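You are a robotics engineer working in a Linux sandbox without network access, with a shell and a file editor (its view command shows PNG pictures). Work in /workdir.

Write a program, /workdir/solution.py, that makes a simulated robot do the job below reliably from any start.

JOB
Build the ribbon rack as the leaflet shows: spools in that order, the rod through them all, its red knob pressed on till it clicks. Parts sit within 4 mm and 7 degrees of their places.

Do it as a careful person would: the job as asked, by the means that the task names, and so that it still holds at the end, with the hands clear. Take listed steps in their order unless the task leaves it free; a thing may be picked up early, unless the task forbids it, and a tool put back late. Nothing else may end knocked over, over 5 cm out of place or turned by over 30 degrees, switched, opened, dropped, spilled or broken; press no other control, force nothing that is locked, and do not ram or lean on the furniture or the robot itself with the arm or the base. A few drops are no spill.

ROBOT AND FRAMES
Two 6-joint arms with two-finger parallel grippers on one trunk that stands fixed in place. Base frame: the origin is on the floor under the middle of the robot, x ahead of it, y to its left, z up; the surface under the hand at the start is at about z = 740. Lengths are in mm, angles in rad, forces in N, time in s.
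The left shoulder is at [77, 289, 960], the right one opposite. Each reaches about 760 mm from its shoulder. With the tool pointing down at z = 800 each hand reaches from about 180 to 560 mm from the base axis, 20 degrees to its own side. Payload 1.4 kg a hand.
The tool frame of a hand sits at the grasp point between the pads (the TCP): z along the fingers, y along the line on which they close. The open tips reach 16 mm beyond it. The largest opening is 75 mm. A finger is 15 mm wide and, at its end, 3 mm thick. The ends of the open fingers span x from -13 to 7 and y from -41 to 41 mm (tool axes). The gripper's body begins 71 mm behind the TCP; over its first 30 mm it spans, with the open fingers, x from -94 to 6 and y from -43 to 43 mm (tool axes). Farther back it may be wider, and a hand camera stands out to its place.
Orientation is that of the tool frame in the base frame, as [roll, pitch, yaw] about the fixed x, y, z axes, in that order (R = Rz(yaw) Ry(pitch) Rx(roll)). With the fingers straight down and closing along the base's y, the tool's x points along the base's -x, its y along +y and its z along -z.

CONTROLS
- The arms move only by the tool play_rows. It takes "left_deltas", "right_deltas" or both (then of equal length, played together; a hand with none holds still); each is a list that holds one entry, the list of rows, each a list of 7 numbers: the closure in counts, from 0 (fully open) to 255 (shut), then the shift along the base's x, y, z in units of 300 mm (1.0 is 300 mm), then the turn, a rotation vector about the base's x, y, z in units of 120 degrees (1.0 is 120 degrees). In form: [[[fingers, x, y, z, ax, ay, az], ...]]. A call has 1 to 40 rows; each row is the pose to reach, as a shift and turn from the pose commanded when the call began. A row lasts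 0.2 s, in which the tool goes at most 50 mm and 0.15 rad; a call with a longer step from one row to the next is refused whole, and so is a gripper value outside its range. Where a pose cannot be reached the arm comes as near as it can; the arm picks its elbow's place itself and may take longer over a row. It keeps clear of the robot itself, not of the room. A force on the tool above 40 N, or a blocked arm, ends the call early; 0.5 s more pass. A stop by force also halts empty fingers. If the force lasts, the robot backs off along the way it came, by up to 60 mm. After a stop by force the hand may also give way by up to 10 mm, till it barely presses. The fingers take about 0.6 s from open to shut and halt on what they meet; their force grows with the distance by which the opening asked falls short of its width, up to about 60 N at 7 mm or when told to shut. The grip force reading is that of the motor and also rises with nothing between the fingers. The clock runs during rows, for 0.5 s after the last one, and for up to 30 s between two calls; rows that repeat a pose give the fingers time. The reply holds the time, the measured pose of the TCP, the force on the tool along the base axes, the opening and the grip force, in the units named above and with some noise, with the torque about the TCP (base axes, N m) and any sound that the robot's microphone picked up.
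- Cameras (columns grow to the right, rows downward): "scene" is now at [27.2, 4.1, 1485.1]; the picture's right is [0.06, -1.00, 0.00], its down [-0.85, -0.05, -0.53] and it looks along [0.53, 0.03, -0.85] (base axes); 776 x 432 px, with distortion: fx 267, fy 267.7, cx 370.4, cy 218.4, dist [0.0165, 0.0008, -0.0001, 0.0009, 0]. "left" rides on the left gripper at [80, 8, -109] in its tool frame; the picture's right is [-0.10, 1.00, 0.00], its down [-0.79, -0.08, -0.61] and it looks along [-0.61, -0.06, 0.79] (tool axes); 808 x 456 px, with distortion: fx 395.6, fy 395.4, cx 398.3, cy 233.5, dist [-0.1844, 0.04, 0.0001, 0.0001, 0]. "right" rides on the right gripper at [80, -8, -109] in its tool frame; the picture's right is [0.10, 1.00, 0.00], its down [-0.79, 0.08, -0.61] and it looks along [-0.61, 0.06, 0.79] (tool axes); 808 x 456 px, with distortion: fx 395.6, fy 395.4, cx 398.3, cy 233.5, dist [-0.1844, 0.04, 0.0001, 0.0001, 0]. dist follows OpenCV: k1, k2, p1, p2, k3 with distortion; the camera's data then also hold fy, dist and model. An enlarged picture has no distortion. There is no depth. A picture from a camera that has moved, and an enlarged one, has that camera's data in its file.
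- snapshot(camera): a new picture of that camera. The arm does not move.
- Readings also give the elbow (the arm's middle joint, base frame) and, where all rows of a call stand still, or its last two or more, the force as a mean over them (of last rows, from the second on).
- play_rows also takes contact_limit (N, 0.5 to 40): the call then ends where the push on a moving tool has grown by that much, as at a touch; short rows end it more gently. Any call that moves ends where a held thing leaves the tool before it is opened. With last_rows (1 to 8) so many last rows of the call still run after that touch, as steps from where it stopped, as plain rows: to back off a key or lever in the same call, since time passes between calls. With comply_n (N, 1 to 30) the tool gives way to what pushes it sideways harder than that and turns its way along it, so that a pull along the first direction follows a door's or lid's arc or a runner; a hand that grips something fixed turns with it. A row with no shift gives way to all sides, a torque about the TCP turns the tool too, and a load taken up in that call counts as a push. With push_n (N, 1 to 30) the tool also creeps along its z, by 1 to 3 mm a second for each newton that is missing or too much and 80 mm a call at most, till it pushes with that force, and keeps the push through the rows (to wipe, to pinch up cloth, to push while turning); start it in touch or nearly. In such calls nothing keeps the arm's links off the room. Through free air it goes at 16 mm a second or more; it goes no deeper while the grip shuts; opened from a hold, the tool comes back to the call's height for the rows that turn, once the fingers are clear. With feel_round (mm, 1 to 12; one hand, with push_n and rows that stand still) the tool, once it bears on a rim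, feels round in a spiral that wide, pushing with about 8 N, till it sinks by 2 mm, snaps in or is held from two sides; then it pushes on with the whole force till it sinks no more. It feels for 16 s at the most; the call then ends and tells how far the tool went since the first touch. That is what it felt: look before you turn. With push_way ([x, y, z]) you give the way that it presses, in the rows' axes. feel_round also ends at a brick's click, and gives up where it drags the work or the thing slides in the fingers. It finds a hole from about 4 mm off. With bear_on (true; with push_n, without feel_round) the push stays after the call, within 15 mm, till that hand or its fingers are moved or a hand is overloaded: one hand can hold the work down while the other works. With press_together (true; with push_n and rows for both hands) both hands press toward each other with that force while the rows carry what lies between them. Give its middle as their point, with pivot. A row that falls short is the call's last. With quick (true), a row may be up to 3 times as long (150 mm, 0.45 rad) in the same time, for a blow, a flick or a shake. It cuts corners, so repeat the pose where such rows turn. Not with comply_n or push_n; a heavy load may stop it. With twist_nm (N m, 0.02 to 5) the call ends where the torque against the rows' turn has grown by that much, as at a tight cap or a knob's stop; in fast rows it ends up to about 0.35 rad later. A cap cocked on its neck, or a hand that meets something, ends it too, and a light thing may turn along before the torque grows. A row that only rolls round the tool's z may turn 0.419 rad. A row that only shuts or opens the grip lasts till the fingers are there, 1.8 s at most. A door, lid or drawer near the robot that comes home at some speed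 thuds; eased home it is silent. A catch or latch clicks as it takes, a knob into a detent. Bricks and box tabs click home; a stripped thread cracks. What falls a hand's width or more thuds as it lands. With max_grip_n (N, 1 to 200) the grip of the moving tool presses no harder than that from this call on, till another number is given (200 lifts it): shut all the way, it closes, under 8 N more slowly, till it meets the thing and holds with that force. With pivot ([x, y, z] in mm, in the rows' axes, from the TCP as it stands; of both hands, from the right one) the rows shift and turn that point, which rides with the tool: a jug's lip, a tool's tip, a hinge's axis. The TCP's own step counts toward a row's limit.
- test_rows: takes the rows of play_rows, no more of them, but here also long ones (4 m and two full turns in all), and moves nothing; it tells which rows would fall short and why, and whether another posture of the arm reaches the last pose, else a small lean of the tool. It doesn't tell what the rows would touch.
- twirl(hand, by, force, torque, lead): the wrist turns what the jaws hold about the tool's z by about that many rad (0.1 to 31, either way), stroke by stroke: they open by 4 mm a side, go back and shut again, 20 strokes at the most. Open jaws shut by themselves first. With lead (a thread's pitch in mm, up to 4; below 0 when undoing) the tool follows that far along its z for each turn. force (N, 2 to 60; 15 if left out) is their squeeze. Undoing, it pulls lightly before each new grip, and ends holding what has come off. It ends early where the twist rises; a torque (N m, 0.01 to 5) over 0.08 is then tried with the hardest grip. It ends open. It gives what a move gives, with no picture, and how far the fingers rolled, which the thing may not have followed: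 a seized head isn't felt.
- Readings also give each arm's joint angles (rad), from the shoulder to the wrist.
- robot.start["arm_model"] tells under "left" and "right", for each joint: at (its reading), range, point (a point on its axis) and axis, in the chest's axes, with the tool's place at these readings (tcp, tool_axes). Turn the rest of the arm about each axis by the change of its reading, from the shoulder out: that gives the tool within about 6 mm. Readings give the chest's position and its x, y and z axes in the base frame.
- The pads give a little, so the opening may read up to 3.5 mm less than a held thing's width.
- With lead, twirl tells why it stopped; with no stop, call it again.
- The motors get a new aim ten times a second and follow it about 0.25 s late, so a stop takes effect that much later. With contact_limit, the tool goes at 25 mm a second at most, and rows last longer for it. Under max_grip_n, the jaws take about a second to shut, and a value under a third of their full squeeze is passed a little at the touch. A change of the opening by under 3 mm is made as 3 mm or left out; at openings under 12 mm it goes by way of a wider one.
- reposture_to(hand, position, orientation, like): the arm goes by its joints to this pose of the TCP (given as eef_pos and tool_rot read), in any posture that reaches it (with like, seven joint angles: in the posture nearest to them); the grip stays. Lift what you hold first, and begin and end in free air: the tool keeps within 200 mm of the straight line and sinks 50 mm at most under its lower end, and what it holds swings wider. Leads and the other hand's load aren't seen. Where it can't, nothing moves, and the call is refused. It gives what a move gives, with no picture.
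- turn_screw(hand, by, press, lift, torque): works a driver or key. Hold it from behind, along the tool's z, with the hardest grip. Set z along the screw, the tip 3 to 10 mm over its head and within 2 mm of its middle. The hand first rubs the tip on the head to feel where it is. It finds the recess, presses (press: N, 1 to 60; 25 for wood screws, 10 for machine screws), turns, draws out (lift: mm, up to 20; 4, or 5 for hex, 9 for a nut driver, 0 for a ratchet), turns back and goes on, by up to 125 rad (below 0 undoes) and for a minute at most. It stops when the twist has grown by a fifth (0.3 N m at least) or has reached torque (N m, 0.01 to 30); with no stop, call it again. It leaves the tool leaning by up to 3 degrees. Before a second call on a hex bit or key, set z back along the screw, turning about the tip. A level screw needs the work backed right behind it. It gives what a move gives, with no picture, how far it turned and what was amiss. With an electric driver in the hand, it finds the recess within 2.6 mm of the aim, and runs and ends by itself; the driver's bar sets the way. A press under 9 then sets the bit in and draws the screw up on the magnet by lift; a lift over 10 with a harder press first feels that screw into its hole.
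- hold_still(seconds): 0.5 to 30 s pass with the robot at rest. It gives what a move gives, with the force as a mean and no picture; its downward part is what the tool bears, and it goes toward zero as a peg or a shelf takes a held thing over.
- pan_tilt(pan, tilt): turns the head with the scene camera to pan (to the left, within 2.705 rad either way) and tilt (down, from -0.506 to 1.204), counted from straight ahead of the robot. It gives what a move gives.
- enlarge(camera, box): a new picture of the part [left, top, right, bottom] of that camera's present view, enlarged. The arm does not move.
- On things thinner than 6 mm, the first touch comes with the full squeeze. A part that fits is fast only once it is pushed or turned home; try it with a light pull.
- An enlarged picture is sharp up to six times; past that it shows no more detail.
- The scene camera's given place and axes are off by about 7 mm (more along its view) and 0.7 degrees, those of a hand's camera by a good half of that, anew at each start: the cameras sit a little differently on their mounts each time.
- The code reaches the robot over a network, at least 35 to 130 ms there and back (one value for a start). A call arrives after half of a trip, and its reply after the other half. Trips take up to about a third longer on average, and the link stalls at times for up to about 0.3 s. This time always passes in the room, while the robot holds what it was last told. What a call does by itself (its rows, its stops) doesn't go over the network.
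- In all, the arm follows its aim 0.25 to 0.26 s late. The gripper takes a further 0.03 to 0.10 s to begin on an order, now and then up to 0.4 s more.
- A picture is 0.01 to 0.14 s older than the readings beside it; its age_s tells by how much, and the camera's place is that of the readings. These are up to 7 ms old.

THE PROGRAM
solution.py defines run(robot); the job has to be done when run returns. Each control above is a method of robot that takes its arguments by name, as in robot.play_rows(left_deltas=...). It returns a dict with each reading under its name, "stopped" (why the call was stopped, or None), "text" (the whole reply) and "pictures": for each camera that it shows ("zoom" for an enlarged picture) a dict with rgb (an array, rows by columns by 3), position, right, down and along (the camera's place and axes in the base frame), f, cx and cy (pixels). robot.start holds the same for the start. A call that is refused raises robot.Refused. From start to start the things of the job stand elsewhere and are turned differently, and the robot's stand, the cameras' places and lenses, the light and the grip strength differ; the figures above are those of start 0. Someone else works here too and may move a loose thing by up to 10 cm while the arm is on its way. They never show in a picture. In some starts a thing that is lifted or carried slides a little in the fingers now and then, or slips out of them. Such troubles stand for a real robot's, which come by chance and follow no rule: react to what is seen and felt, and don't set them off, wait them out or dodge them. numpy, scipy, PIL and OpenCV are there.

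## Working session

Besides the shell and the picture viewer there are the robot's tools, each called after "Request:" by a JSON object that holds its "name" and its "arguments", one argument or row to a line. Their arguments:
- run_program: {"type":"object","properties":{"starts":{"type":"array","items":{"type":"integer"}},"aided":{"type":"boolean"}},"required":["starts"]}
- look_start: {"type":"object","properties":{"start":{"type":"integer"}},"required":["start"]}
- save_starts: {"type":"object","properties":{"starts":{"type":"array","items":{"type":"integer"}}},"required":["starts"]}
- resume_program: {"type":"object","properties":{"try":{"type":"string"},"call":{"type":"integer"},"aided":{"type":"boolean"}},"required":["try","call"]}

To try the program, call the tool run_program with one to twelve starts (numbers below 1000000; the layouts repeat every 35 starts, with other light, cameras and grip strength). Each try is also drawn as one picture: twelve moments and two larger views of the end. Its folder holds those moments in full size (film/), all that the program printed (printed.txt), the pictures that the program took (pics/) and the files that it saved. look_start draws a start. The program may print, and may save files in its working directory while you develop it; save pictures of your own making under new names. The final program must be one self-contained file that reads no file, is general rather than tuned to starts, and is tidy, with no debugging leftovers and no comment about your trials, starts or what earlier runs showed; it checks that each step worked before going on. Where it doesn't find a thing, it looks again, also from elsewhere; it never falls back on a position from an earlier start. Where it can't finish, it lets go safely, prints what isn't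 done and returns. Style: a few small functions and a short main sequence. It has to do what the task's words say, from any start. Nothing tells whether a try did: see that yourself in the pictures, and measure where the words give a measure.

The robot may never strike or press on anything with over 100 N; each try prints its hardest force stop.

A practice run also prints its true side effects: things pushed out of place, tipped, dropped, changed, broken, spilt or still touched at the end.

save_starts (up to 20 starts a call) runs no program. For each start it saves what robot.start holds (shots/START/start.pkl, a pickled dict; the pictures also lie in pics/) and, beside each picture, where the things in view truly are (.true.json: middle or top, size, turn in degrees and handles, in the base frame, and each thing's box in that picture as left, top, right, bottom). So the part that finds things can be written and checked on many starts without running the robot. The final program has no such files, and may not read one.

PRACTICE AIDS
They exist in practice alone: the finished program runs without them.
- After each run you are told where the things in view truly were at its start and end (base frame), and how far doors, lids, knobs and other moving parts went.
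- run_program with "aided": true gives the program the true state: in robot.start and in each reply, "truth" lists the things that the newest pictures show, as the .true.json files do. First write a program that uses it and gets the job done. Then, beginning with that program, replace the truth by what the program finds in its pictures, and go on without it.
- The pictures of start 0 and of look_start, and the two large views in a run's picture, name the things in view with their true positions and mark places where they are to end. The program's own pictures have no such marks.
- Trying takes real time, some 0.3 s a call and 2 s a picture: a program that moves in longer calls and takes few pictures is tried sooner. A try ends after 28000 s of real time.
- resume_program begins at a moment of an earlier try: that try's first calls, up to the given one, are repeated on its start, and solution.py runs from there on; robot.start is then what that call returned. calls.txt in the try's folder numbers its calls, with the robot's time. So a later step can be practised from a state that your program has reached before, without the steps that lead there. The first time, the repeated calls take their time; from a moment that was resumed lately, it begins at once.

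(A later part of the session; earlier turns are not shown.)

```bash
cd /workdir && ls && wc -l src/*.py && cat build.sh && cat src/h_steps.py src/z_main.py
```

```text
__pycache__
build.sh
dev
mont.py
pics
pm.py
runs
shots
solution.py
src
src_025
src_029
src_038
src_043
start0
tab.py
  104 src/a_geometry.py
  164 src/b_shapes.py
  145 src/c_pictures.py
  128 src/d_belief.py
  165 src/e_hand.py
  145 src/f_cell.py
  226 src/g_handling.py
  314 src/h_steps.py
   28 src/z_main.py
 1419 total
#!/bin/bash
cd /workdir
if [ "$1" = final ]; then cat src/*.py > solution.py; else cat src/*.py dev/dbg2.py > solution.py; echo >> solution.py; cat dev/hooks.py "$@" >> solution.py; fi
python3 -m py_compile solution.py && wc -l solution.py
# ---------------------------------------------------------------- the steps

BASE_GRIPS = np.array([grip((0, 0, 25.5), yaw, tilt) for tilt in (0, 10, 20, -15, 30) for yaw in (0, 180)])
END_GRIPS = np.array([grip((0, 0, 9), 90, tilt) for tilt in (15, 25, 35, 5, 45)])
SPOOL_GRIPS = np.array([turn(X, lean) @ grip((0, 0, 1), 0, tilt) for lean in (0, 8, -8) for tilt in (15, 5, 25)])
SHAFT_GRIPS = np.array([grip((-58, 0, z), 180, tilt) for z in (0, 4) for tilt in (40, 35, 30)])
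HEAD_GRIP = grip((-ROD - 11.5, 0, 0), 0, 42)
KNOB_GRIPS = np.array([grip((12.3, 0, 0), 0, tilt) for tilt in (-42, -28, -15)])


def get_ready(cell):
    """Takes the hands out of the head's view, checks their cameras and reads the leaflet."""
    cell.park(*cell.hands)
    for hand in cell.hands:
        if not hand.calibrate():
            raise Trouble(f'the {hand.side} camera does not show the fingers')
    cell.head.aim(0., 1.)
    cell.read_leaflet()


def label_votes(cell, camera):
    """Positive if the camera sees the label on the base's side of -y, or none on the other."""
    eye = apply(inv(cell.base.pose), camera.eye[:3, 3])
    side = np.sign(eye[1])
    facing = (abs(eye[1]) - 44) / norm(eye)
    if facing < .2:
        return 0.
    middle, flanks = (apply(cell.base.pose, box(xs, (44 * side,), (7, 9, 11))) for xs in (range(-26, 27, 2), (-50, -45, -40, 40, 45, 50)))
    view = cell.view(camera, flanks, 10)
    redness = [np.median(view.colours(points)[:, 0]) + 1. for points in (middle, flanks)]
    return facing * side * np.clip(redness[0] / redness[1] - .85, -.12, .12)


def study_base(cell):
    """Looks at the base from several sides, which shows each arm's error and the label's side."""
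    votes = label_votes(cell, cell.head)
    for hand, side in ((cell.right, 1), (cell.left, -1)):
        for yaw, tilt, aside in ((40, 25, 0), (65, 15, 70), (10, 30, -70)):
            if watch(cell, hand, cell.base.centre, side * (yaw + np.array([0, 15, -15])), tilt + np.arange(0, 25, 8), 170, side * aside):
                confirm(cell, hand, cell.base, 45)
                votes += label_votes(cell, hand)
        cell.park(hand)
    if votes < 0:
        cell.base.local = cell.base.local @ turn(Z, 180)


def end_place(side):
    return shift(side * SLOT, 0, AXIS)


def spool_place(k):
    return shift((k - 1.5) * PITCH, 0, AXIS)


def work_place(cell):
    """A free spot between the trays, label toward the robot, where both hands reach all of the rack."""
    cell.overview()
    front = np.mean([spool.centre[0] for spool in cell.spools]) - 75
    spots = np.array([shift(x, y, TABLE + FEET) @ turn(Z, yaw) for x in np.arange(max(front, 380), max(front, 380) + 50, 20)
                      for y in range(-100, 170, 8) for yaw in (-90, -80, -70)])
    free = np.zeros(len(spots))
    for margin in range(12, 50, 4):
        footprint = box(np.linspace(-85 - margin, 85 + margin, 25), np.linspace(-44 - margin / 2, 44 + margin / 2, 9), (0,))
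        free += cell.bare(apply(spots, footprint)).all(axis=1)
    spots, free = spots[free > 0], free[free > 0]
    if not len(spots):
        raise Trouble('there is no room for the rack')
    cost = 6 / free + .02 * abs(heading(spots[:, :2, 0].T) + 90)
    for hand, poses in ((cell.right, end_place(-1) @ END_GRIPS), (cell.left, spool_place(3) @ SPOOL_GRIPS[:3]),
                        (cell.left, shift(-70, 0, AXIS) @ HEAD_GRIP[None]), (cell.right, shift(65, 0, AXIS) @ KNOB_GRIPS[:1])):
        poses = np.concatenate(spots[:, None] @ poses)
        cost += (hand.strain(poses) + hand.strain(shift(z=70) @ poses)).reshape(len(spots), -1).min(axis=1)
    if cost.min() == np.inf:
        raise Trouble('the free room is out of reach')
    return spots[cost.argmin()]


def set_base(cell):
    """Sets the base where both hands can work on it, with the label toward the robot."""
    base, place = cell.base, work_place(cell)
    for _ in range(6):
        error = gap(place, base.pose)
        if norm(error[:2]) > 10 or abs(error[5]) > .07:
            relay(cell, base, BASE_GRIPS, [place, *shift(20) @ place @ turn(Z, [50, -50])], np.array([0, 5, 5]))
        elif label_votes(cell, cell.head) < 0:
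            base.local = base.local @ turn(Z, 180)
        else:
            return
    raise Trouble('the base does not stay where it is put')


def press_home(cell, hand, place, cameras):
    """Lowers an end gently into its slot and presses it home; where it catches, lifts it and comes a little aside."""
    for aside in 2 * ((0, -.4), (0, -1), (-.5, -.4), (.5, -.4)):
        line_up(cell, hand, shift(*aside, 15) @ place, cameras, (.5, .8, 1.5))
        hand.press(carrying(hand, cell.base.pose @ shift(*aside) @ place), 20)
        if offset(cell, hand.load, place)[2] < 6:
            hand.press(carrying(hand, cell.base.pose @ shift(z=-8) @ place), 20)
            hand.ease()
            return
        hand.move(carrying(hand, cell.base.pose @ shift(z=16) @ place), speed=6)
        check_load(cell, hand, cameras)
    raise Trouble('the end does not go into its slot')


def fit_end(cell, side):
    """The right hand presses an end into a slot, while the left camera watches."""
    hand, other, place = cell.right, cell.left, end_place(side)
    if any(end.parent is cell.base and side * end.local[0, 3] > 0 for end in cell.ends):
        return
    cell.park(other)
    end = hand.load or max((end for end in cell.ends if end.parent is None), key=lambda end: end.centre[1])
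    if not hand.load:
        pick(cell, hand, end, END_GRIPS, 36, cell.base.pose @ place)
    hand.travel(carrying(hand, cell.base.pose @ shift(3 * side, 0, 40) @ place))
    yaw = heading(cell.base.pose[:2, 0])
    second = watch(cell, other, apply(cell.base.pose, place[:3, 3]), yaw + np.array([20, 35, 5]), (42, 35), 260)
    cameras = [other, hand] if second else [hand]
    check_load(cell, hand, cameras)
    regard(cell, end, cameras)
    steer(cell, hand, shift(3 * side, 0, 16) @ place, 2)
    press_home(cell, hand, place, cameras)
    release(hand, 30, cell.base)
    hand.move(shift(z=45) @ hand.pose, speed=12)
    verify(cell, end, place, cameras)


def fit_spool(cell, k):
    """The left hand lays a spool in its pocket, while the right camera watches."""
    hand, other, spool, place = cell.left, cell.right, cell.spools[k], spool_place(k)
    if spool.parent is cell.base:
        return
    if k == 0:
        cell.park(hand)
    second = watch(cell, other, apply(cell.base.pose, (0, 0, AXIS)), (45, 30, 60), (42, 35), 290)
    cameras = [other, hand] if second else [hand, cell.head]
    if not hand.load:
        pick(cell, hand, spool, SPOOL_GRIPS, 75, cell.base.pose @ place)
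    hand.travel(carrying(hand, cell.base.pose @ shift(z=75) @ place))
    check_load(cell, hand, cameras)
    regard(cell, spool, cameras)
    inward = shift((2.5, 1, 1, -1.8)[k])
    line_up(cell, hand, shift(z=60) @ inward @ place, cameras, (1, 2, 2))
    hand.move(carrying(hand, cell.base.pose @ shift(z=35) @ inward @ place), speed=8)
    line_up(cell, hand, shift(z=21) @ place, cameras, (.7, 1.5, 2))
    hand.press(carrying(hand, cell.base.pose @ shift(z=-1) @ place), 10)
    if offset(cell, spool, place)[2] > 3:
        raise Trouble(f'the {spool.name} did not go into its pocket')
    release(hand, 68, cell.base)
    spool.put(cell.base, place, (.5, .5, .5, 1, 1, 1))
    hand.move(shift(z=70) @ hand.pose, speed=12)
    verify(cell, spool, place, cameras)


def take_rod(cell):
    """The right hand brings the rod, and the left hand takes it by the head."""
    rod, left, right = cell.rod, cell.left, cell.right
    cell.park(left)
    meeting = shift(340, -50, 900) @ turn(Z, -90)
    if not right.load:
        pick(cell, right, rod, SHAFT_GRIPS, 36, meeting)
    right.travel(carrying(right, meeting))
    check_load(cell, right, [right])
    cell.look(cell.head, rod)
    fetch(cell, left, rod, HEAD_GRIP, 45)
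    left.source, right.load = carrying(left, cell.base.pose @ shift(TIP, -90, 9)), None
    right.jaws(45)
    right.move(right.pose @ shift(z=-50))


def rod_place(tip):
    return shift(tip, 0, AXIS)


def fit_rod(cell):
    """The left hand pushes the rod through the ends and the spools, while the right camera watches."""
    rod, hand, other = cell.rod, cell.left, cell.right
    if rod.parent is cell.base:
        return
    if not hand.load:
        take_rod(cell)
    cell.park(other)
    hand.travel(carrying(hand, cell.base.pose @ shift(z=30) @ rod_place(-85)))
    second = watch(cell, other, apply(cell.base.pose, (-70, 0, AXIS)), (15, 30, 0, 45), (42, 35), 260)
    cameras = [other if second else cell.head, hand]
    check_load(cell, hand, cameras)
    regard(cell, rod, cameras)
    line_up(cell, hand, rod_place(-68), cameras, (2, .6, .6))
    hand.way_out = carrying(hand, cell.base.pose @ rod_place(-90))
    for tip in (-45, -5, 45, 65, TIP + 1):
        hand.press(carrying(hand, cell.base.pose @ rod_place(tip)), 10)
        cell.base.doubt((3, 3, 0, 0, 0, 2))
        rod.doubt((1, .3, 1, 1, 1, 1), PAD)
        regard(cell, rod, cameras, needed=False)
        if offset(cell, rod, rod_place(tip))[0] < -8:
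            raise Trouble('the rod does not go through')
    release(hand, 45, cell.base)
    rod.put(cell.base, rod_place(TIP), (1.5, .3, .3, .2, .2, .2))
    hand.move(hand.pose @ shift(z=-50), speed=12)


def bring_knob(cell):
    """The right hand brings the knob before the rod's tip, while the left camera watches from the side."""
    knob, hand, other = cell.knob, cell.right, cell.left
    if not hand.load:
        pick(cell, hand, knob, KNOB_GRIPS, 45, cell.base.pose @ rod_place(TIP + 22))
    hand.travel(carrying(hand, cell.base.pose @ shift(z=25) @ rod_place(TIP + 22)))
    yaws = heading(cell.base.pose[:2, 0]) + np.array([50, 35, 65])
    second = watch(cell, other, apply(cell.base.pose, (TIP, 0, AXIS)), yaws, (42, 35), 260)
    cameras = [other if second else cell.head, hand]
    check_load(cell, hand, cameras)
    cell.base.doubt((2, 2, 0, 0, 0, 1))
    regard(cell, knob, cameras)
    line_up(cell, hand, rod_place(TIP + 8), cameras, (2, .7, .7))


def slip_on(cell):
    """Slips the knob over the rod's tip; where it catches, draws back and comes a little higher or lower."""
    hand, other, end = cell.right, cell.left, max(cell.ends, key=lambda end: end.local[0, 3])
    tip = apply(inv(other.pose), cell.rod.pose[:3, 3])
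    hand.way_out = carrying(hand, cell.base.pose @ rod_place(TIP + 22))
    for rise in (.4, 1.2, -.4, 2, .4, -1.2):
        end.doubt((0, 1, .7, 0, 0, 0))
        regard(cell, end, [hand])
        before = shift(TIP + 4, end.local[1, 3], end.local[2, 3] + rise)
        line_up(cell, hand, before, [hand], (2, .5, .5))
        for _ in range(2):
            hand.press(carrying(hand, cell.base.pose @ shift(-15) @ before), 8)
            move_both(cell, [other.aim, hand.reading])
            cell.base.doubt((1, 1, 0, 0, 0, .5))
            cell.knob.doubt(np.multiply(.4, SLIDE), PAD)
            regard(cell, cell.knob, [hand], needed=False)
            confirm(cell, other, cell.base)
            if apply(inv(cell.knob.pose) @ other.pose, tip)[0] > 6:
                return
        hand.move(carrying(hand, cell.base.pose @ before), speed=6)
    raise Trouble('the knob does not go on the rod')


def move_both(cell, readings):
    paths = [path([hand.aim, reading], 10) for hand, reading in zip(cell.hands, readings)]
    count = max(map(len, paths)) + 2
    reply = cell.robot.play_rows(**{hand.side + '_deltas': hand.rows((poses + poses[-1:] * count)[:count])
                                    for hand, poses in zip(cell.hands, paths)})
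    for hand, reading in zip(cell.hands, readings):
        hand.arrive(reply, reading, False)
    return reply


def squeeze(cell):
    """Presses the knob on while the left hand keeps the rod's head against the rack; tells whether it clicked."""
    left, right, along = cell.left, cell.right, cell.base.pose[:3, 0]
    starts, replies = [hand.reading for hand in cell.hands], []

    def clicked():
        return any(sound in str(reply.get('heard')) for reply in replies for sound in ('snap', 'click'))
    while len(replies) < 35 and not clicked() and max(norm(left.force), norm(right.force)) < 34:
        behind = gap(starts[0], left.reading)[:3] @ along - .25 * left.force @ along
        replies.append(move_both(cell, [left.leaning(along, np.clip(2 + .7 * behind, 0, 4), starts[0]),
                                        right.leaning(-along, 2, starts[1])]))
        if replies[-1]['stopped']:
            break
    for _ in range(2):
        replies.append(move_both(cell, [hand.reading for hand in cell.hands]))
    return clicked()


def take_hold(cell, hand, part, hold):
    """Grips the rod's head or the knob where it sits on the rack."""
    hand.jaws(45)
    hand.travel(part.pose @ hold @ shift(z=-50))
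    for back in (15, 0, 0):
        regard(cell, part, [hand], needed=False)
        hand.move(part.pose @ hold @ shift(z=-back), speed=10)
    hand.jaws(0)
    if not 17 < hand.opening < 24:
        raise Trouble(f'the grip on the {part.name} missed')


def fit_knob(cell):
    """The left hand holds the rod's head, and the right one presses the knob on till it clicks."""
    knob, hand, other = cell.knob, cell.right, cell.left
    if knob.parent is not cell.base:
        bring_knob(cell)
    take_hold(cell, other, cell.rod, HEAD_GRIP)
    if hand.load:
        slip_on(cell)
    else:
        take_hold(cell, hand, knob, KNOB_GRIPS[0])
    clicked = squeeze(cell)
    hand.load = hand.way_out = None
    knob.put(cell.base, rod_place(TIP - 12), (2, .3, .3, .5, .5, .5))
    cell.base.doubt((3, 3, 0, 0, 0, 2))
    hand.jaws(45)
    hand.move(hand.pose @ shift(z=-50), speed=12)
    other.press(shift(*6 * cell.base.pose[:3, 0]) @ other.pose, 8)
    other.jaws(45)
    other.move(other.pose @ shift(z=-50), speed=12)
    if not clicked:
        verify(cell, knob, rod_place(TIP - 11), [hand])
        raise Trouble('the knob did not click')


def inspect(cell):
    """Looks the finished rack over, with the hands out of the way."""
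    cell.park(*cell.hands)
    places = [end_place(np.sign(end.local[0, 3])) for end in cell.ends] + [spool_place(k) for k in range(4)]
    for part, place in zip(cell.ends + cell.spools + [cell.knob], places + [rod_place(TIP - 12)]):
        part.doubt((1.5, 1, 1, 1, 1, 1))
        regard(cell, part, [cell.head])
        if norm(offset(cell, part, place)[:3]) > 4:
            raise Trouble(f'the {part.name} is not in its place')


# ---------------------------------------------------------------- the job

TRIES = 5


def attempt(cell, step, *arguments):
    for k in range(TRIES):
        try:
            if k:
                get_clear(cell)
                cell.survey()
            step(cell, *arguments)
            return True
        except (Trouble, cell.robot.Refused) as trouble:
            print(f'Trouble: {trouble}.')
    return False


def run(robot):
    cell = Cell(robot)
    steps = [('read the leaflet', get_ready), ('find the parts', Cell.survey), ('find the label', study_base),
             ('set the base', set_base), ('first end', fit_end, 1), ('second end', fit_end, -1),
             *[(f'spool {k + 1}', fit_spool, k) for k in range(4)], ('rod', fit_rod), ('knob', fit_knob), ('last look', inspect)]
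    for k, (_, *step) in enumerate(steps):
        if not attempt(cell, *step):
            print('Not done: ' + ', '.join(name for name, *_ in steps[k:]) + '.')
            attempt(cell, empty_hands)
            return
```

```bash
cd /workdir && cat src/e_hand.py src/g_handling.py
```

```text
# ---------------------------------------------------------------- the arms

class Arm:
    """The kinematics of one arm, for many postures at once."""
    WEIGHTS = np.array([1, 1, 1, 200, 200, 200])

    def __init__(self, start, side):
        model = start['arm_model'][side]
        self.used = np.flatnonzero(norm(model['axis'], axis=1) > .5)
        self.zero, self.axes = np.array(model['at'])[self.used], unit(np.array(model['axis'])[self.used])
        self.low, self.high = np.array(model['range'])[self.used].T
        self.points = np.array(model['point'])[self.used] + start['chest position']
        self.tool = shift(*np.add(model['tcp'], start['chest position']))
        self.tool[:3, :3] = Rotation.from_matrix(np.transpose(model['tool_axes'])).as_matrix()

    def place(self, joints):
        """The tool's poses, and how the joints move them."""
        T, axes, points = np.tile(np.eye(4), (len(joints), 1, 1)), [], []
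        for axis, point, change in zip(self.axes, self.points, (joints - self.zero).T):
            axes.append(T[:, :3, :3] @ axis)
            points.append(apply(T, [point])[:, 0])
            T = T @ (shift(*point) @ turn(axis, np.degrees(change)) @ shift(*-point))
        T = T @ self.tool
        return T, np.concatenate([np.cross(axes, T[:, :3, 3] - points), axes], axis=2).transpose(1, 2, 0)

    def solve(self, poses, offsets=0., seed=None):
        """The joints that bring the tool nearest to the poses, and how far it stays off."""
        joints = np.tile(np.array([0, .5, 1.3, .8, 1.57, 0]) if seed is None else seed, (len(poses), 1))
        low, high = self.low + offsets, self.high + offsets
        for _ in range(40):
            T, J = self.place(joints)
            error, J = self.WEIGHTS * gap(poses, T), self.WEIGHTS[:, None] * J
            pull = np.einsum('nij,ni->nj', J, error)
            free = np.where(pull > 0, joints < high, joints > low)
            J, damping = J * free[:, None], np.multiply.outer(20 + 200 * norm(error, axis=1), np.eye(6))
            step = np.linalg.solve(J.swapaxes(1, 2) @ J + damping, (pull * free)[..., None])[..., 0]
            if abs(step).max() < 2e-5:
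                break
            joints = np.clip(joints + step, low, high)
        return joints, norm(error, axis=1)


class Hand:
    """An arm with its gripper and camera. Its poses are true ones, as far as the belief knows.

    source: where its load can be put down again; way_out: where it has to go before it may rise.
    """
    parent = None

    def __init__(self, robot, belief, side):
        self.robot, self.belief, self.side = robot, belief, side
        self.arm, self.lens = Arm(robot.start, side), Lens(robot, side)
        self.offsets, self.closure = np.zeros(6), 0.
        self.load = self.source = self.way_out = None
        belief.join(self)
        belief.doubt(self, np.diag(np.radians([.8, 1.5, 2, 3, 3, 3]) ** 2))
        self.read(robot.start)
        self.aim = self.reading
        self.mount = inv(self.reading) @ camera_pose(robot.start['pictures'][side])

    def read(self, reply):
        self.reading = shift(*reply[self.side + '_eef_pos'])
        self.reading[:3, :3] = Rotation.from_euler('xyz', reply[self.side + '_tool_rot']).as_matrix()
        seed = np.array(reply[self.side + '_joint angles'])[self.arm.used]
        self.joints = self.arm.solve(self.reading[None], seed=seed)[0][0]
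        self.opening, self.force = reply[self.side + '_gripper_width'], np.array(reply[self.side + '_wrist_force'])
        self.adjust(0.)

    def adjust(self, change):
        self.offsets = self.offsets + change
        (self.pose,), (self.J,) = self.arm.place((self.joints + self.offsets)[None])

    def doubt(self, share):
        """Allows for a change in the joints' offsets; a share of 1 is what a long move brings."""
        self.belief.doubt(self, share * np.diag(np.radians([.15, .2, .3, .3, .3, .3]) ** 2))

    def leverage(self):
        return adjoint(shift(*self.pose[:3, 3])) @ self.J

    @property
    def eye(self):
        return self.pose @ self.mount

    def calibrate(self):
        """Finds how the camera sits on its mount from where it sees the open fingers."""
        fingers = gripper_shape(self.opening)
        fingers.solids = []
        view = View(self.lens.picture(self.mount, fingers.points, 10), self.mount, faint=.08)
        lever = adjoint(shift(*self.mount[:3, 3]))
        score, T = view.match(fingers, [np.eye(4)], lever @ covariance((5, 5, 5, .5, .5, .5)) @ lever.T, 14)[0][:2]
        if score < .65:
            return False
        self.mount = inv(T) @ self.mount
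        return True

    def strain(self, poses):
        """How hard the poses are to reach: about 1 near a joint's limit or with the elbow nearly straight."""
        joints, miss = self.arm.solve(poses, self.offsets)
        joints -= self.offsets
        room = np.minimum(joints - self.arm.low - (0, 0, .65, 0, 0, 0), self.arm.high - joints)
        return np.where(miss < .5, 3 * np.exp(-room / .1).sum(axis=1), np.inf)

    def readings(self, goals, speed):
        """What the motors have to read, row by row, on straight lines through the goals."""
        joints = self.arm.solve(np.array(path([self.pose, *goals], speed)), self.offsets)[0]
        return list(self.arm.place(joints - self.offsets)[0])

    def rows(self, readings):
        units = np.repeat([300, np.radians(120)], 3)
        return [[[self.closure, *map(float, gap(reading, self.aim) / units)] for reading in readings]]

    def arrive(self, reply, reading, free):
        """Takes in a call's reply. The arm's lag in free air is made up for in the next call."""
        before = self.joints
        self.read(reply)
        self.doubt(min(norm(self.joints - before) + .12, 1))
        halted = reply['stopped'] or 'out of reach' in reply['text']
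        lag = gap(self.reading, reading) * (free and norm(self.force) < 10)
        self.aim = self.reading if halted else nudge(reading, .6 * lag)

    def play(self, readings, **options):
        rows = self.rows(path([self.aim, *readings], 45, .14))
        reply = self.robot.play_rows(**{self.side + '_deltas': rows}, **options)
        self.arrive(reply, readings[-1], not options)
        return reply

    def move(self, *goals, speed=30):
        readings = self.readings(goals, speed)
        readings.append(readings[-1])
        for part in np.array_split(readings, len(readings) // 28 + 1):
            reply = self.play(part)
            if self.load and self.opening < 4:
                raise Trouble(f'the {self.load.name} left the {self.side} hand')
            if reply['stopped'] or norm(gap(self.reading, part[-1])[:3]) > 15:
                raise Trouble(f'the {self.side} arm did not get through')

    def travel(self, goal, height=CLEAR):
        """Goes up, across at a clear height, and down."""
        ends = np.array([shift(z=max(0, height - T[2, 3])) @ T for T in (self.pose, goal)])
        if norm(gap(*ends)[3:]) > 1:
            half = self.arm.place(self.arm.solve(ends, self.offsets)[0].mean(axis=0, keepdims=True))[0][0]
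            half[:3, 3] = ends[:, :3, 3].mean(axis=0)
            ends = [ends[0], half, ends[1]]
        self.move(*ends, goal)

    def press(self, goal, force):
        """Goes slowly toward a pose, till it meets a force."""
        readings = self.readings([goal], 3)
        return self.play(readings + readings[-1:], contact_limit=force)

    def leaning(self, way, step, bearing):
        """The next aim of a firm push: a step on, giving way to the sides and keeping the tool's bearing."""
        sideways = np.clip(.2 * (self.force - way * (self.force @ way)), -1.5, 1.5)
        return nudge(self.aim, np.r_[step * way + sideways, .8 * gap(bearing, self.reading)[3:]])

    def ease(self):
        """Stops pressing on whatever the tool touches."""
        self.play([self.reading] * 2, contact_limit=40)

    def jaws(self, opening):
        self.closure = float(np.clip(255 * (1 - opening / 75), 0, 255))
        self.robot.play_rows(**{self.side + '_deltas': self.rows([self.aim])})
        self.read(self.robot.hold_still(seconds=.5))


# ---------------------------------------------------------------- picking and placing

SLIDE = (1.5, .3, 1.5, .7, 3, .7)         # how far a load may have slid in the fingers, in tool axes
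LOOSE_GRIPS = np.array([grip((0, 0, 0), yaw, tilt) @ shift(z=-back) for back in (0, 5, 10)
                        for tilt in (0, 90, -90, 20, -20, 70, -70, 110, -110, -45, -40) for yaw in (0, 180)])
Plan = namedtuple('Plan', 'effort hand turn grip place opening')


def effort(cell, hand, poses, opening, but=None, floor=TRAY):
    """How hard the tool's poses are to reach, and how near the tool and its line of sight come to things."""
    shape, sight = gripper_shape(opening), np.linspace((88, 0, -120), PAD, 12)[:-3]
    points = np.vstack([shape.corners, shape.points[::6], box(range(-95, 8, 17), range(-56, 57, 16), (-60,)), sight])
    radii = np.where(points[:, 0] > 75, 13, 0)
    cost = np.full(poses.shape[:-2], np.inf)
    some = (poses[..., 2, 2] < -.5) & (abs(poses[..., 2, 1]) < .4)
    if some.any():
        world = apply(poses[some], points)
        heights = world[..., 2] - radii - floor
        room = heights[:, points[:, 2] < -20].min(axis=1) - (RIM - TRAY)
        room = np.minimum(room, (world[..., ::2] - TRUNK).max(axis=2).min(axis=1))
        for other, T in [(part.shape, part.pose) for part in cell.known(but) if part.parent is not hand] + cell.holders:
            room = np.minimum(room, (other.distance(apply(inv(T), world)) - radii).min(axis=1))
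        cost[some] = np.where(np.minimum(room, heights.min(axis=1)) > 1, 5 / room, np.inf)
        cost[some] += hand.strain(poses[some]) + hand.strain(shift(z=60) @ poses[some])
    return cost


def choose(cell, hand, part, grips, opening, places, detours=0., floor=TRAY):
    """The easiest plan for picking the part with one of the grips and taking it to one of the places."""
    turns = part.turns[:1] if part is cell.base else part.turns
    picks, drops = part.pose @ turns[:, None, None] @ grips, np.array(places)[:, None] @ grips
    cost = effort(cell, hand, picks, opening, part, min(TRAY, apply(part.pose, part.shape.corners)[:, 2].min()))
    cost = cost + effort(cell, hand, drops, opening, part, floor) + np.reshape(detours, (-1, 1))
    cost += np.linspace(0, 1, len(grips)) + 20 * abs(picks[..., 2, 1] - drops[..., 2, 1])
    i, j, k = np.unravel_index(cost.argmin(), cost.shape)
    return Plan(cost[i, j, k], hand, turns[i], grips[k], places[j], opening)


def confirm(cell, camera, part, reach=12):
    if not cell.look(camera, part, reach):
        raise Trouble(f'the {part.name} is not where it was expected')


def fetch(cell, hand, part, hold, opening):
    """Goes to the part in stages, with a look at each, and grips it."""
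    hand.jaws(opening)
    goal = part.pose @ hold
    aside = np.array([shift(*90 * unit(Z - goal[:3, 2])) @ goal @ shift(y=y) for y in (-35, 35)])
    hand.travel(aside[hand.strain(aside).argmin()])
    part.doubt((6, 6, 0, 0, 0, 3))
    confirm(cell, hand, part, 25)
    hand.move(shift(z=35) @ part.pose @ hold)
    confirm(cell, hand, part)
    hand.move(part.pose @ hold, speed=10)
    confirm(cell, hand, part)
    for _ in range(3):
        if norm(gap(part.pose @ hold, hand.pose)[:3]) > 1.2:
            hand.move(part.pose @ hold, speed=10)
            cell.look(hand, part)
    hand.jaws(0)
    if not -4.5 < hand.opening - part.shape.width(hold) < 4:
        hand.jaws(opening)
        raise Trouble(f'the grip on the {part.name} missed')
    part.put(hand, inv(hand.pose) @ part.pose, (1, 1, 1, 2, 2, 2), PAD)
    hand.load, hand.source = part, hand.pose


def release(hand, opening, parent=None):
    part, pose = hand.load, hand.load.pose
    hand.load = hand.way_out = None
    hand.jaws(opening)
    part.put(parent, pose if parent is None else inv(parent.pose) @ pose, (1, 1, 1, 2, 2, 2))


def lift(cell, part, plan, height):
    if plan.effort == np.inf:
        raise Trouble(f'the {part.name} is out of reach')
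    part.local = part.local @ plan.turn
    fetch(cell, plan.hand, part, plan.grip, plan.opening)
    plan.hand.move(shift(z=height) @ plan.hand.pose, speed=10)


def set_down(cell, hand, place, opening):
    part = hand.load
    hand.travel(carrying(hand, shift(z=35) @ place), hand.pose[2, 3] if part is cell.base else CLEAR)
    check_load(cell, hand, [hand])
    hand.move(carrying(hand, shift(z=8) @ place), speed=12)
    hand.press(carrying(hand, shift(z=-2) @ place), 8)
    release(hand, opening)
    part.put(None, place, (3, 3, .3, .1, .1, 2) if part is cell.base else (5, 5, 1, 2, 2, 3))
    hand.move(shift(z=60) @ hand.pose, speed=15)


def relay(cell, part, grips, places, detours):
    """Moves a part, with either hand, to the place on the table that takes the least effort and detour."""
    plan = min((choose(cell, hand, part, grips, min(75, part.shape.width(grips[0]) + spare), places, detours + 50 / spare, TABLE)
                for hand in cell.hands for spare in (24, 10)), key=lambda plan: plan.effort)
    try:
        lift(cell, part, plan, 35)
        set_down(cell, plan.hand, plan.place, plan.opening)
    except Trouble:
        empty_hands(cell)
        raise
    confirm(cell, plan.hand, part)
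    cell.park(plan.hand)
    confirm(cell, cell.head, part)


def places_beside(cell, part):
    """All the poses in which a part could rest on the bare table beside the rack."""
    places = np.concatenate([part.lying(spot, TABLE) for spot in apply(cell.base.pose, box((-60, 0, 60), (-100, 100), (0,)))])
    feet = apply(places, box(*np.linspace(part.shape.corners.min(axis=0) - 15, part.shape.corners.max(axis=0) + 15, 7).T))
    free = (cell.bare(feet) & (cell.base.shape.distance(apply(inv(cell.base.pose), feet)) > 0)).all(axis=1)
    if not free.any():
        raise Trouble(f'there is no room to put the {part.name} down')
    return places[free]


def pick(cell, hand, part, grips, opening, place):
    """Picks a part up so that the hand can take it to its place; one that lies badly is first laid better."""
    holder = part.shape, shift(z=TRAY + 22 - apply(part.pose, part.shape.corners)[:, 2].max()) @ part.pose
    for _ in range(3):
        plan = choose(cell, hand, part, grips, opening, [place])
        if plan.effort < 40:
            lift(cell, part, plan, 25)
            cell.holders.append(holder)
            return
        cell.park(*cell.hands)
        places = places_beside(cell, part)
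        later = effort(cell, hand, places[:, None, None] @ part.turns[:, None] @ grips, opening, part, TABLE).min(axis=(1, 2))
        turned = norm([gap(places @ symmetry, place)[:, 3:] for symmetry in part.turns], axis=2).min(axis=0)
        relay(cell, part, shift(*part.middle) @ LOOSE_GRIPS, places, np.minimum(later, 10 + 6 * turned))
    raise Trouble(f'the {part.name} does not come to lie well')


def get_clear(cell):
    """Takes the hands away from whatever they touch; they keep only what they carry."""
    for hand in cell.hands:
        hand.ease()
        hand.doubt(4)
        if hand.load and hand.opening < 4:
            release(hand, 40)
        elif not hand.load and hand.closure > 250:
            hand.jaws(hand.opening + 20)
        if hand.way_out is not None:
            hand.move(hand.way_out, speed=6)
            hand.way_out = None
    cell.park(*sorted(cell.hands, key=lambda hand: -hand.pose[2, 3]))


def empty_hands(cell):
    """Puts back what the hands carry, and takes them out of the way."""
    get_clear(cell)
    for hand in cell.hands:
        if hand.load:
            hand.travel(shift(z=20) @ hand.source)
            hand.press(shift(z=-3) @ hand.source, 8)
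            release(hand, hand.opening + 20)
            cell.park(hand)


def carrying(hand, pose):
    """The tool's pose that brings its load to a pose."""
    return pose @ inv(hand.load.local)


def steer(cell, hand, place, within):
    """Moves the load toward a place in the rack's frame, again and again till it rests near enough."""
    for _ in range(5):
        hand.move(carrying(hand, cell.base.pose @ place), speed=10)
        if (abs(offset(cell, hand.load, place)[:3]) < within).all():
            return


def regard(cell, part, cameras, needed=True):
    """Looks at the base and a part with each camera, and tells whether one of them showed both."""
    seen = np.array([(cell.look(camera, cell.base), cell.look(camera, part)) for camera in cameras])
    both = seen.all(axis=1).any()
    if not seen[:, 0].any() or needed and not both:
        raise Trouble(f'the {part.name} and the base are not both to be seen')
    return both


def check_load(cell, hand, cameras):
    """Finds how the load sits in the fingers, where it may have slid or swung."""
    def found(camera):
        if cell.look(camera, hand.load):
            return True
        hand.load.doubt(np.multiply(4, SLIDE), PAD)
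        return cell.look(camera, hand.load, 18)
    hand.load.doubt(SLIDE, PAD)
    if not any([found(camera) for camera in cameras]):
        raise Trouble(f'the {hand.load.name} is not to be seen in the {hand.side} hand')


def verify(cell, part, place, cameras):
    """Checks that a part that was let go sits in its place; if it does not, it counts as loose again."""
    if not regard(cell, part, cameras, needed=False) or norm(offset(cell, part, place)[:3]) > 3:
        part.put(None, part.pose, SLIDE)
        raise Trouble(f'the {part.name} did not stay in its place')


def line_up(cell, hand, place, cameras, within):
    """Brings the load to a place in the rack's frame, looking at both till they agree."""
    for _ in range(4):
        steer(cell, hand, place, np.multiply(within, .8))
        regard(cell, hand.load, cameras)
        error = offset(cell, hand.load, place)
        if (abs(error[:3]) < within).all() and norm(error[3:]) < .02:
            return


def offset(cell, part, place):
    """How far a part is from its place in the rack, in the rack's axes."""
    return gap(inv(cell.base.pose) @ part.pose, place)


def watch(cell, hand, point, yaws, tilts, distance, aside=0):
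    """Takes a hand to where its camera has a free view of the point."""
    poses = np.array([grip(point, yaw, tilt) @ shift(0, aside, -distance) for yaw in yaws for tilt in tilts])
    cost = effort(cell, hand, poses, 75) + np.linspace(0, 1, len(poses))
    if cost.min() < np.inf:
        hand.travel(poses[cost.argmin()])
    return cost.min() < np.inf
```

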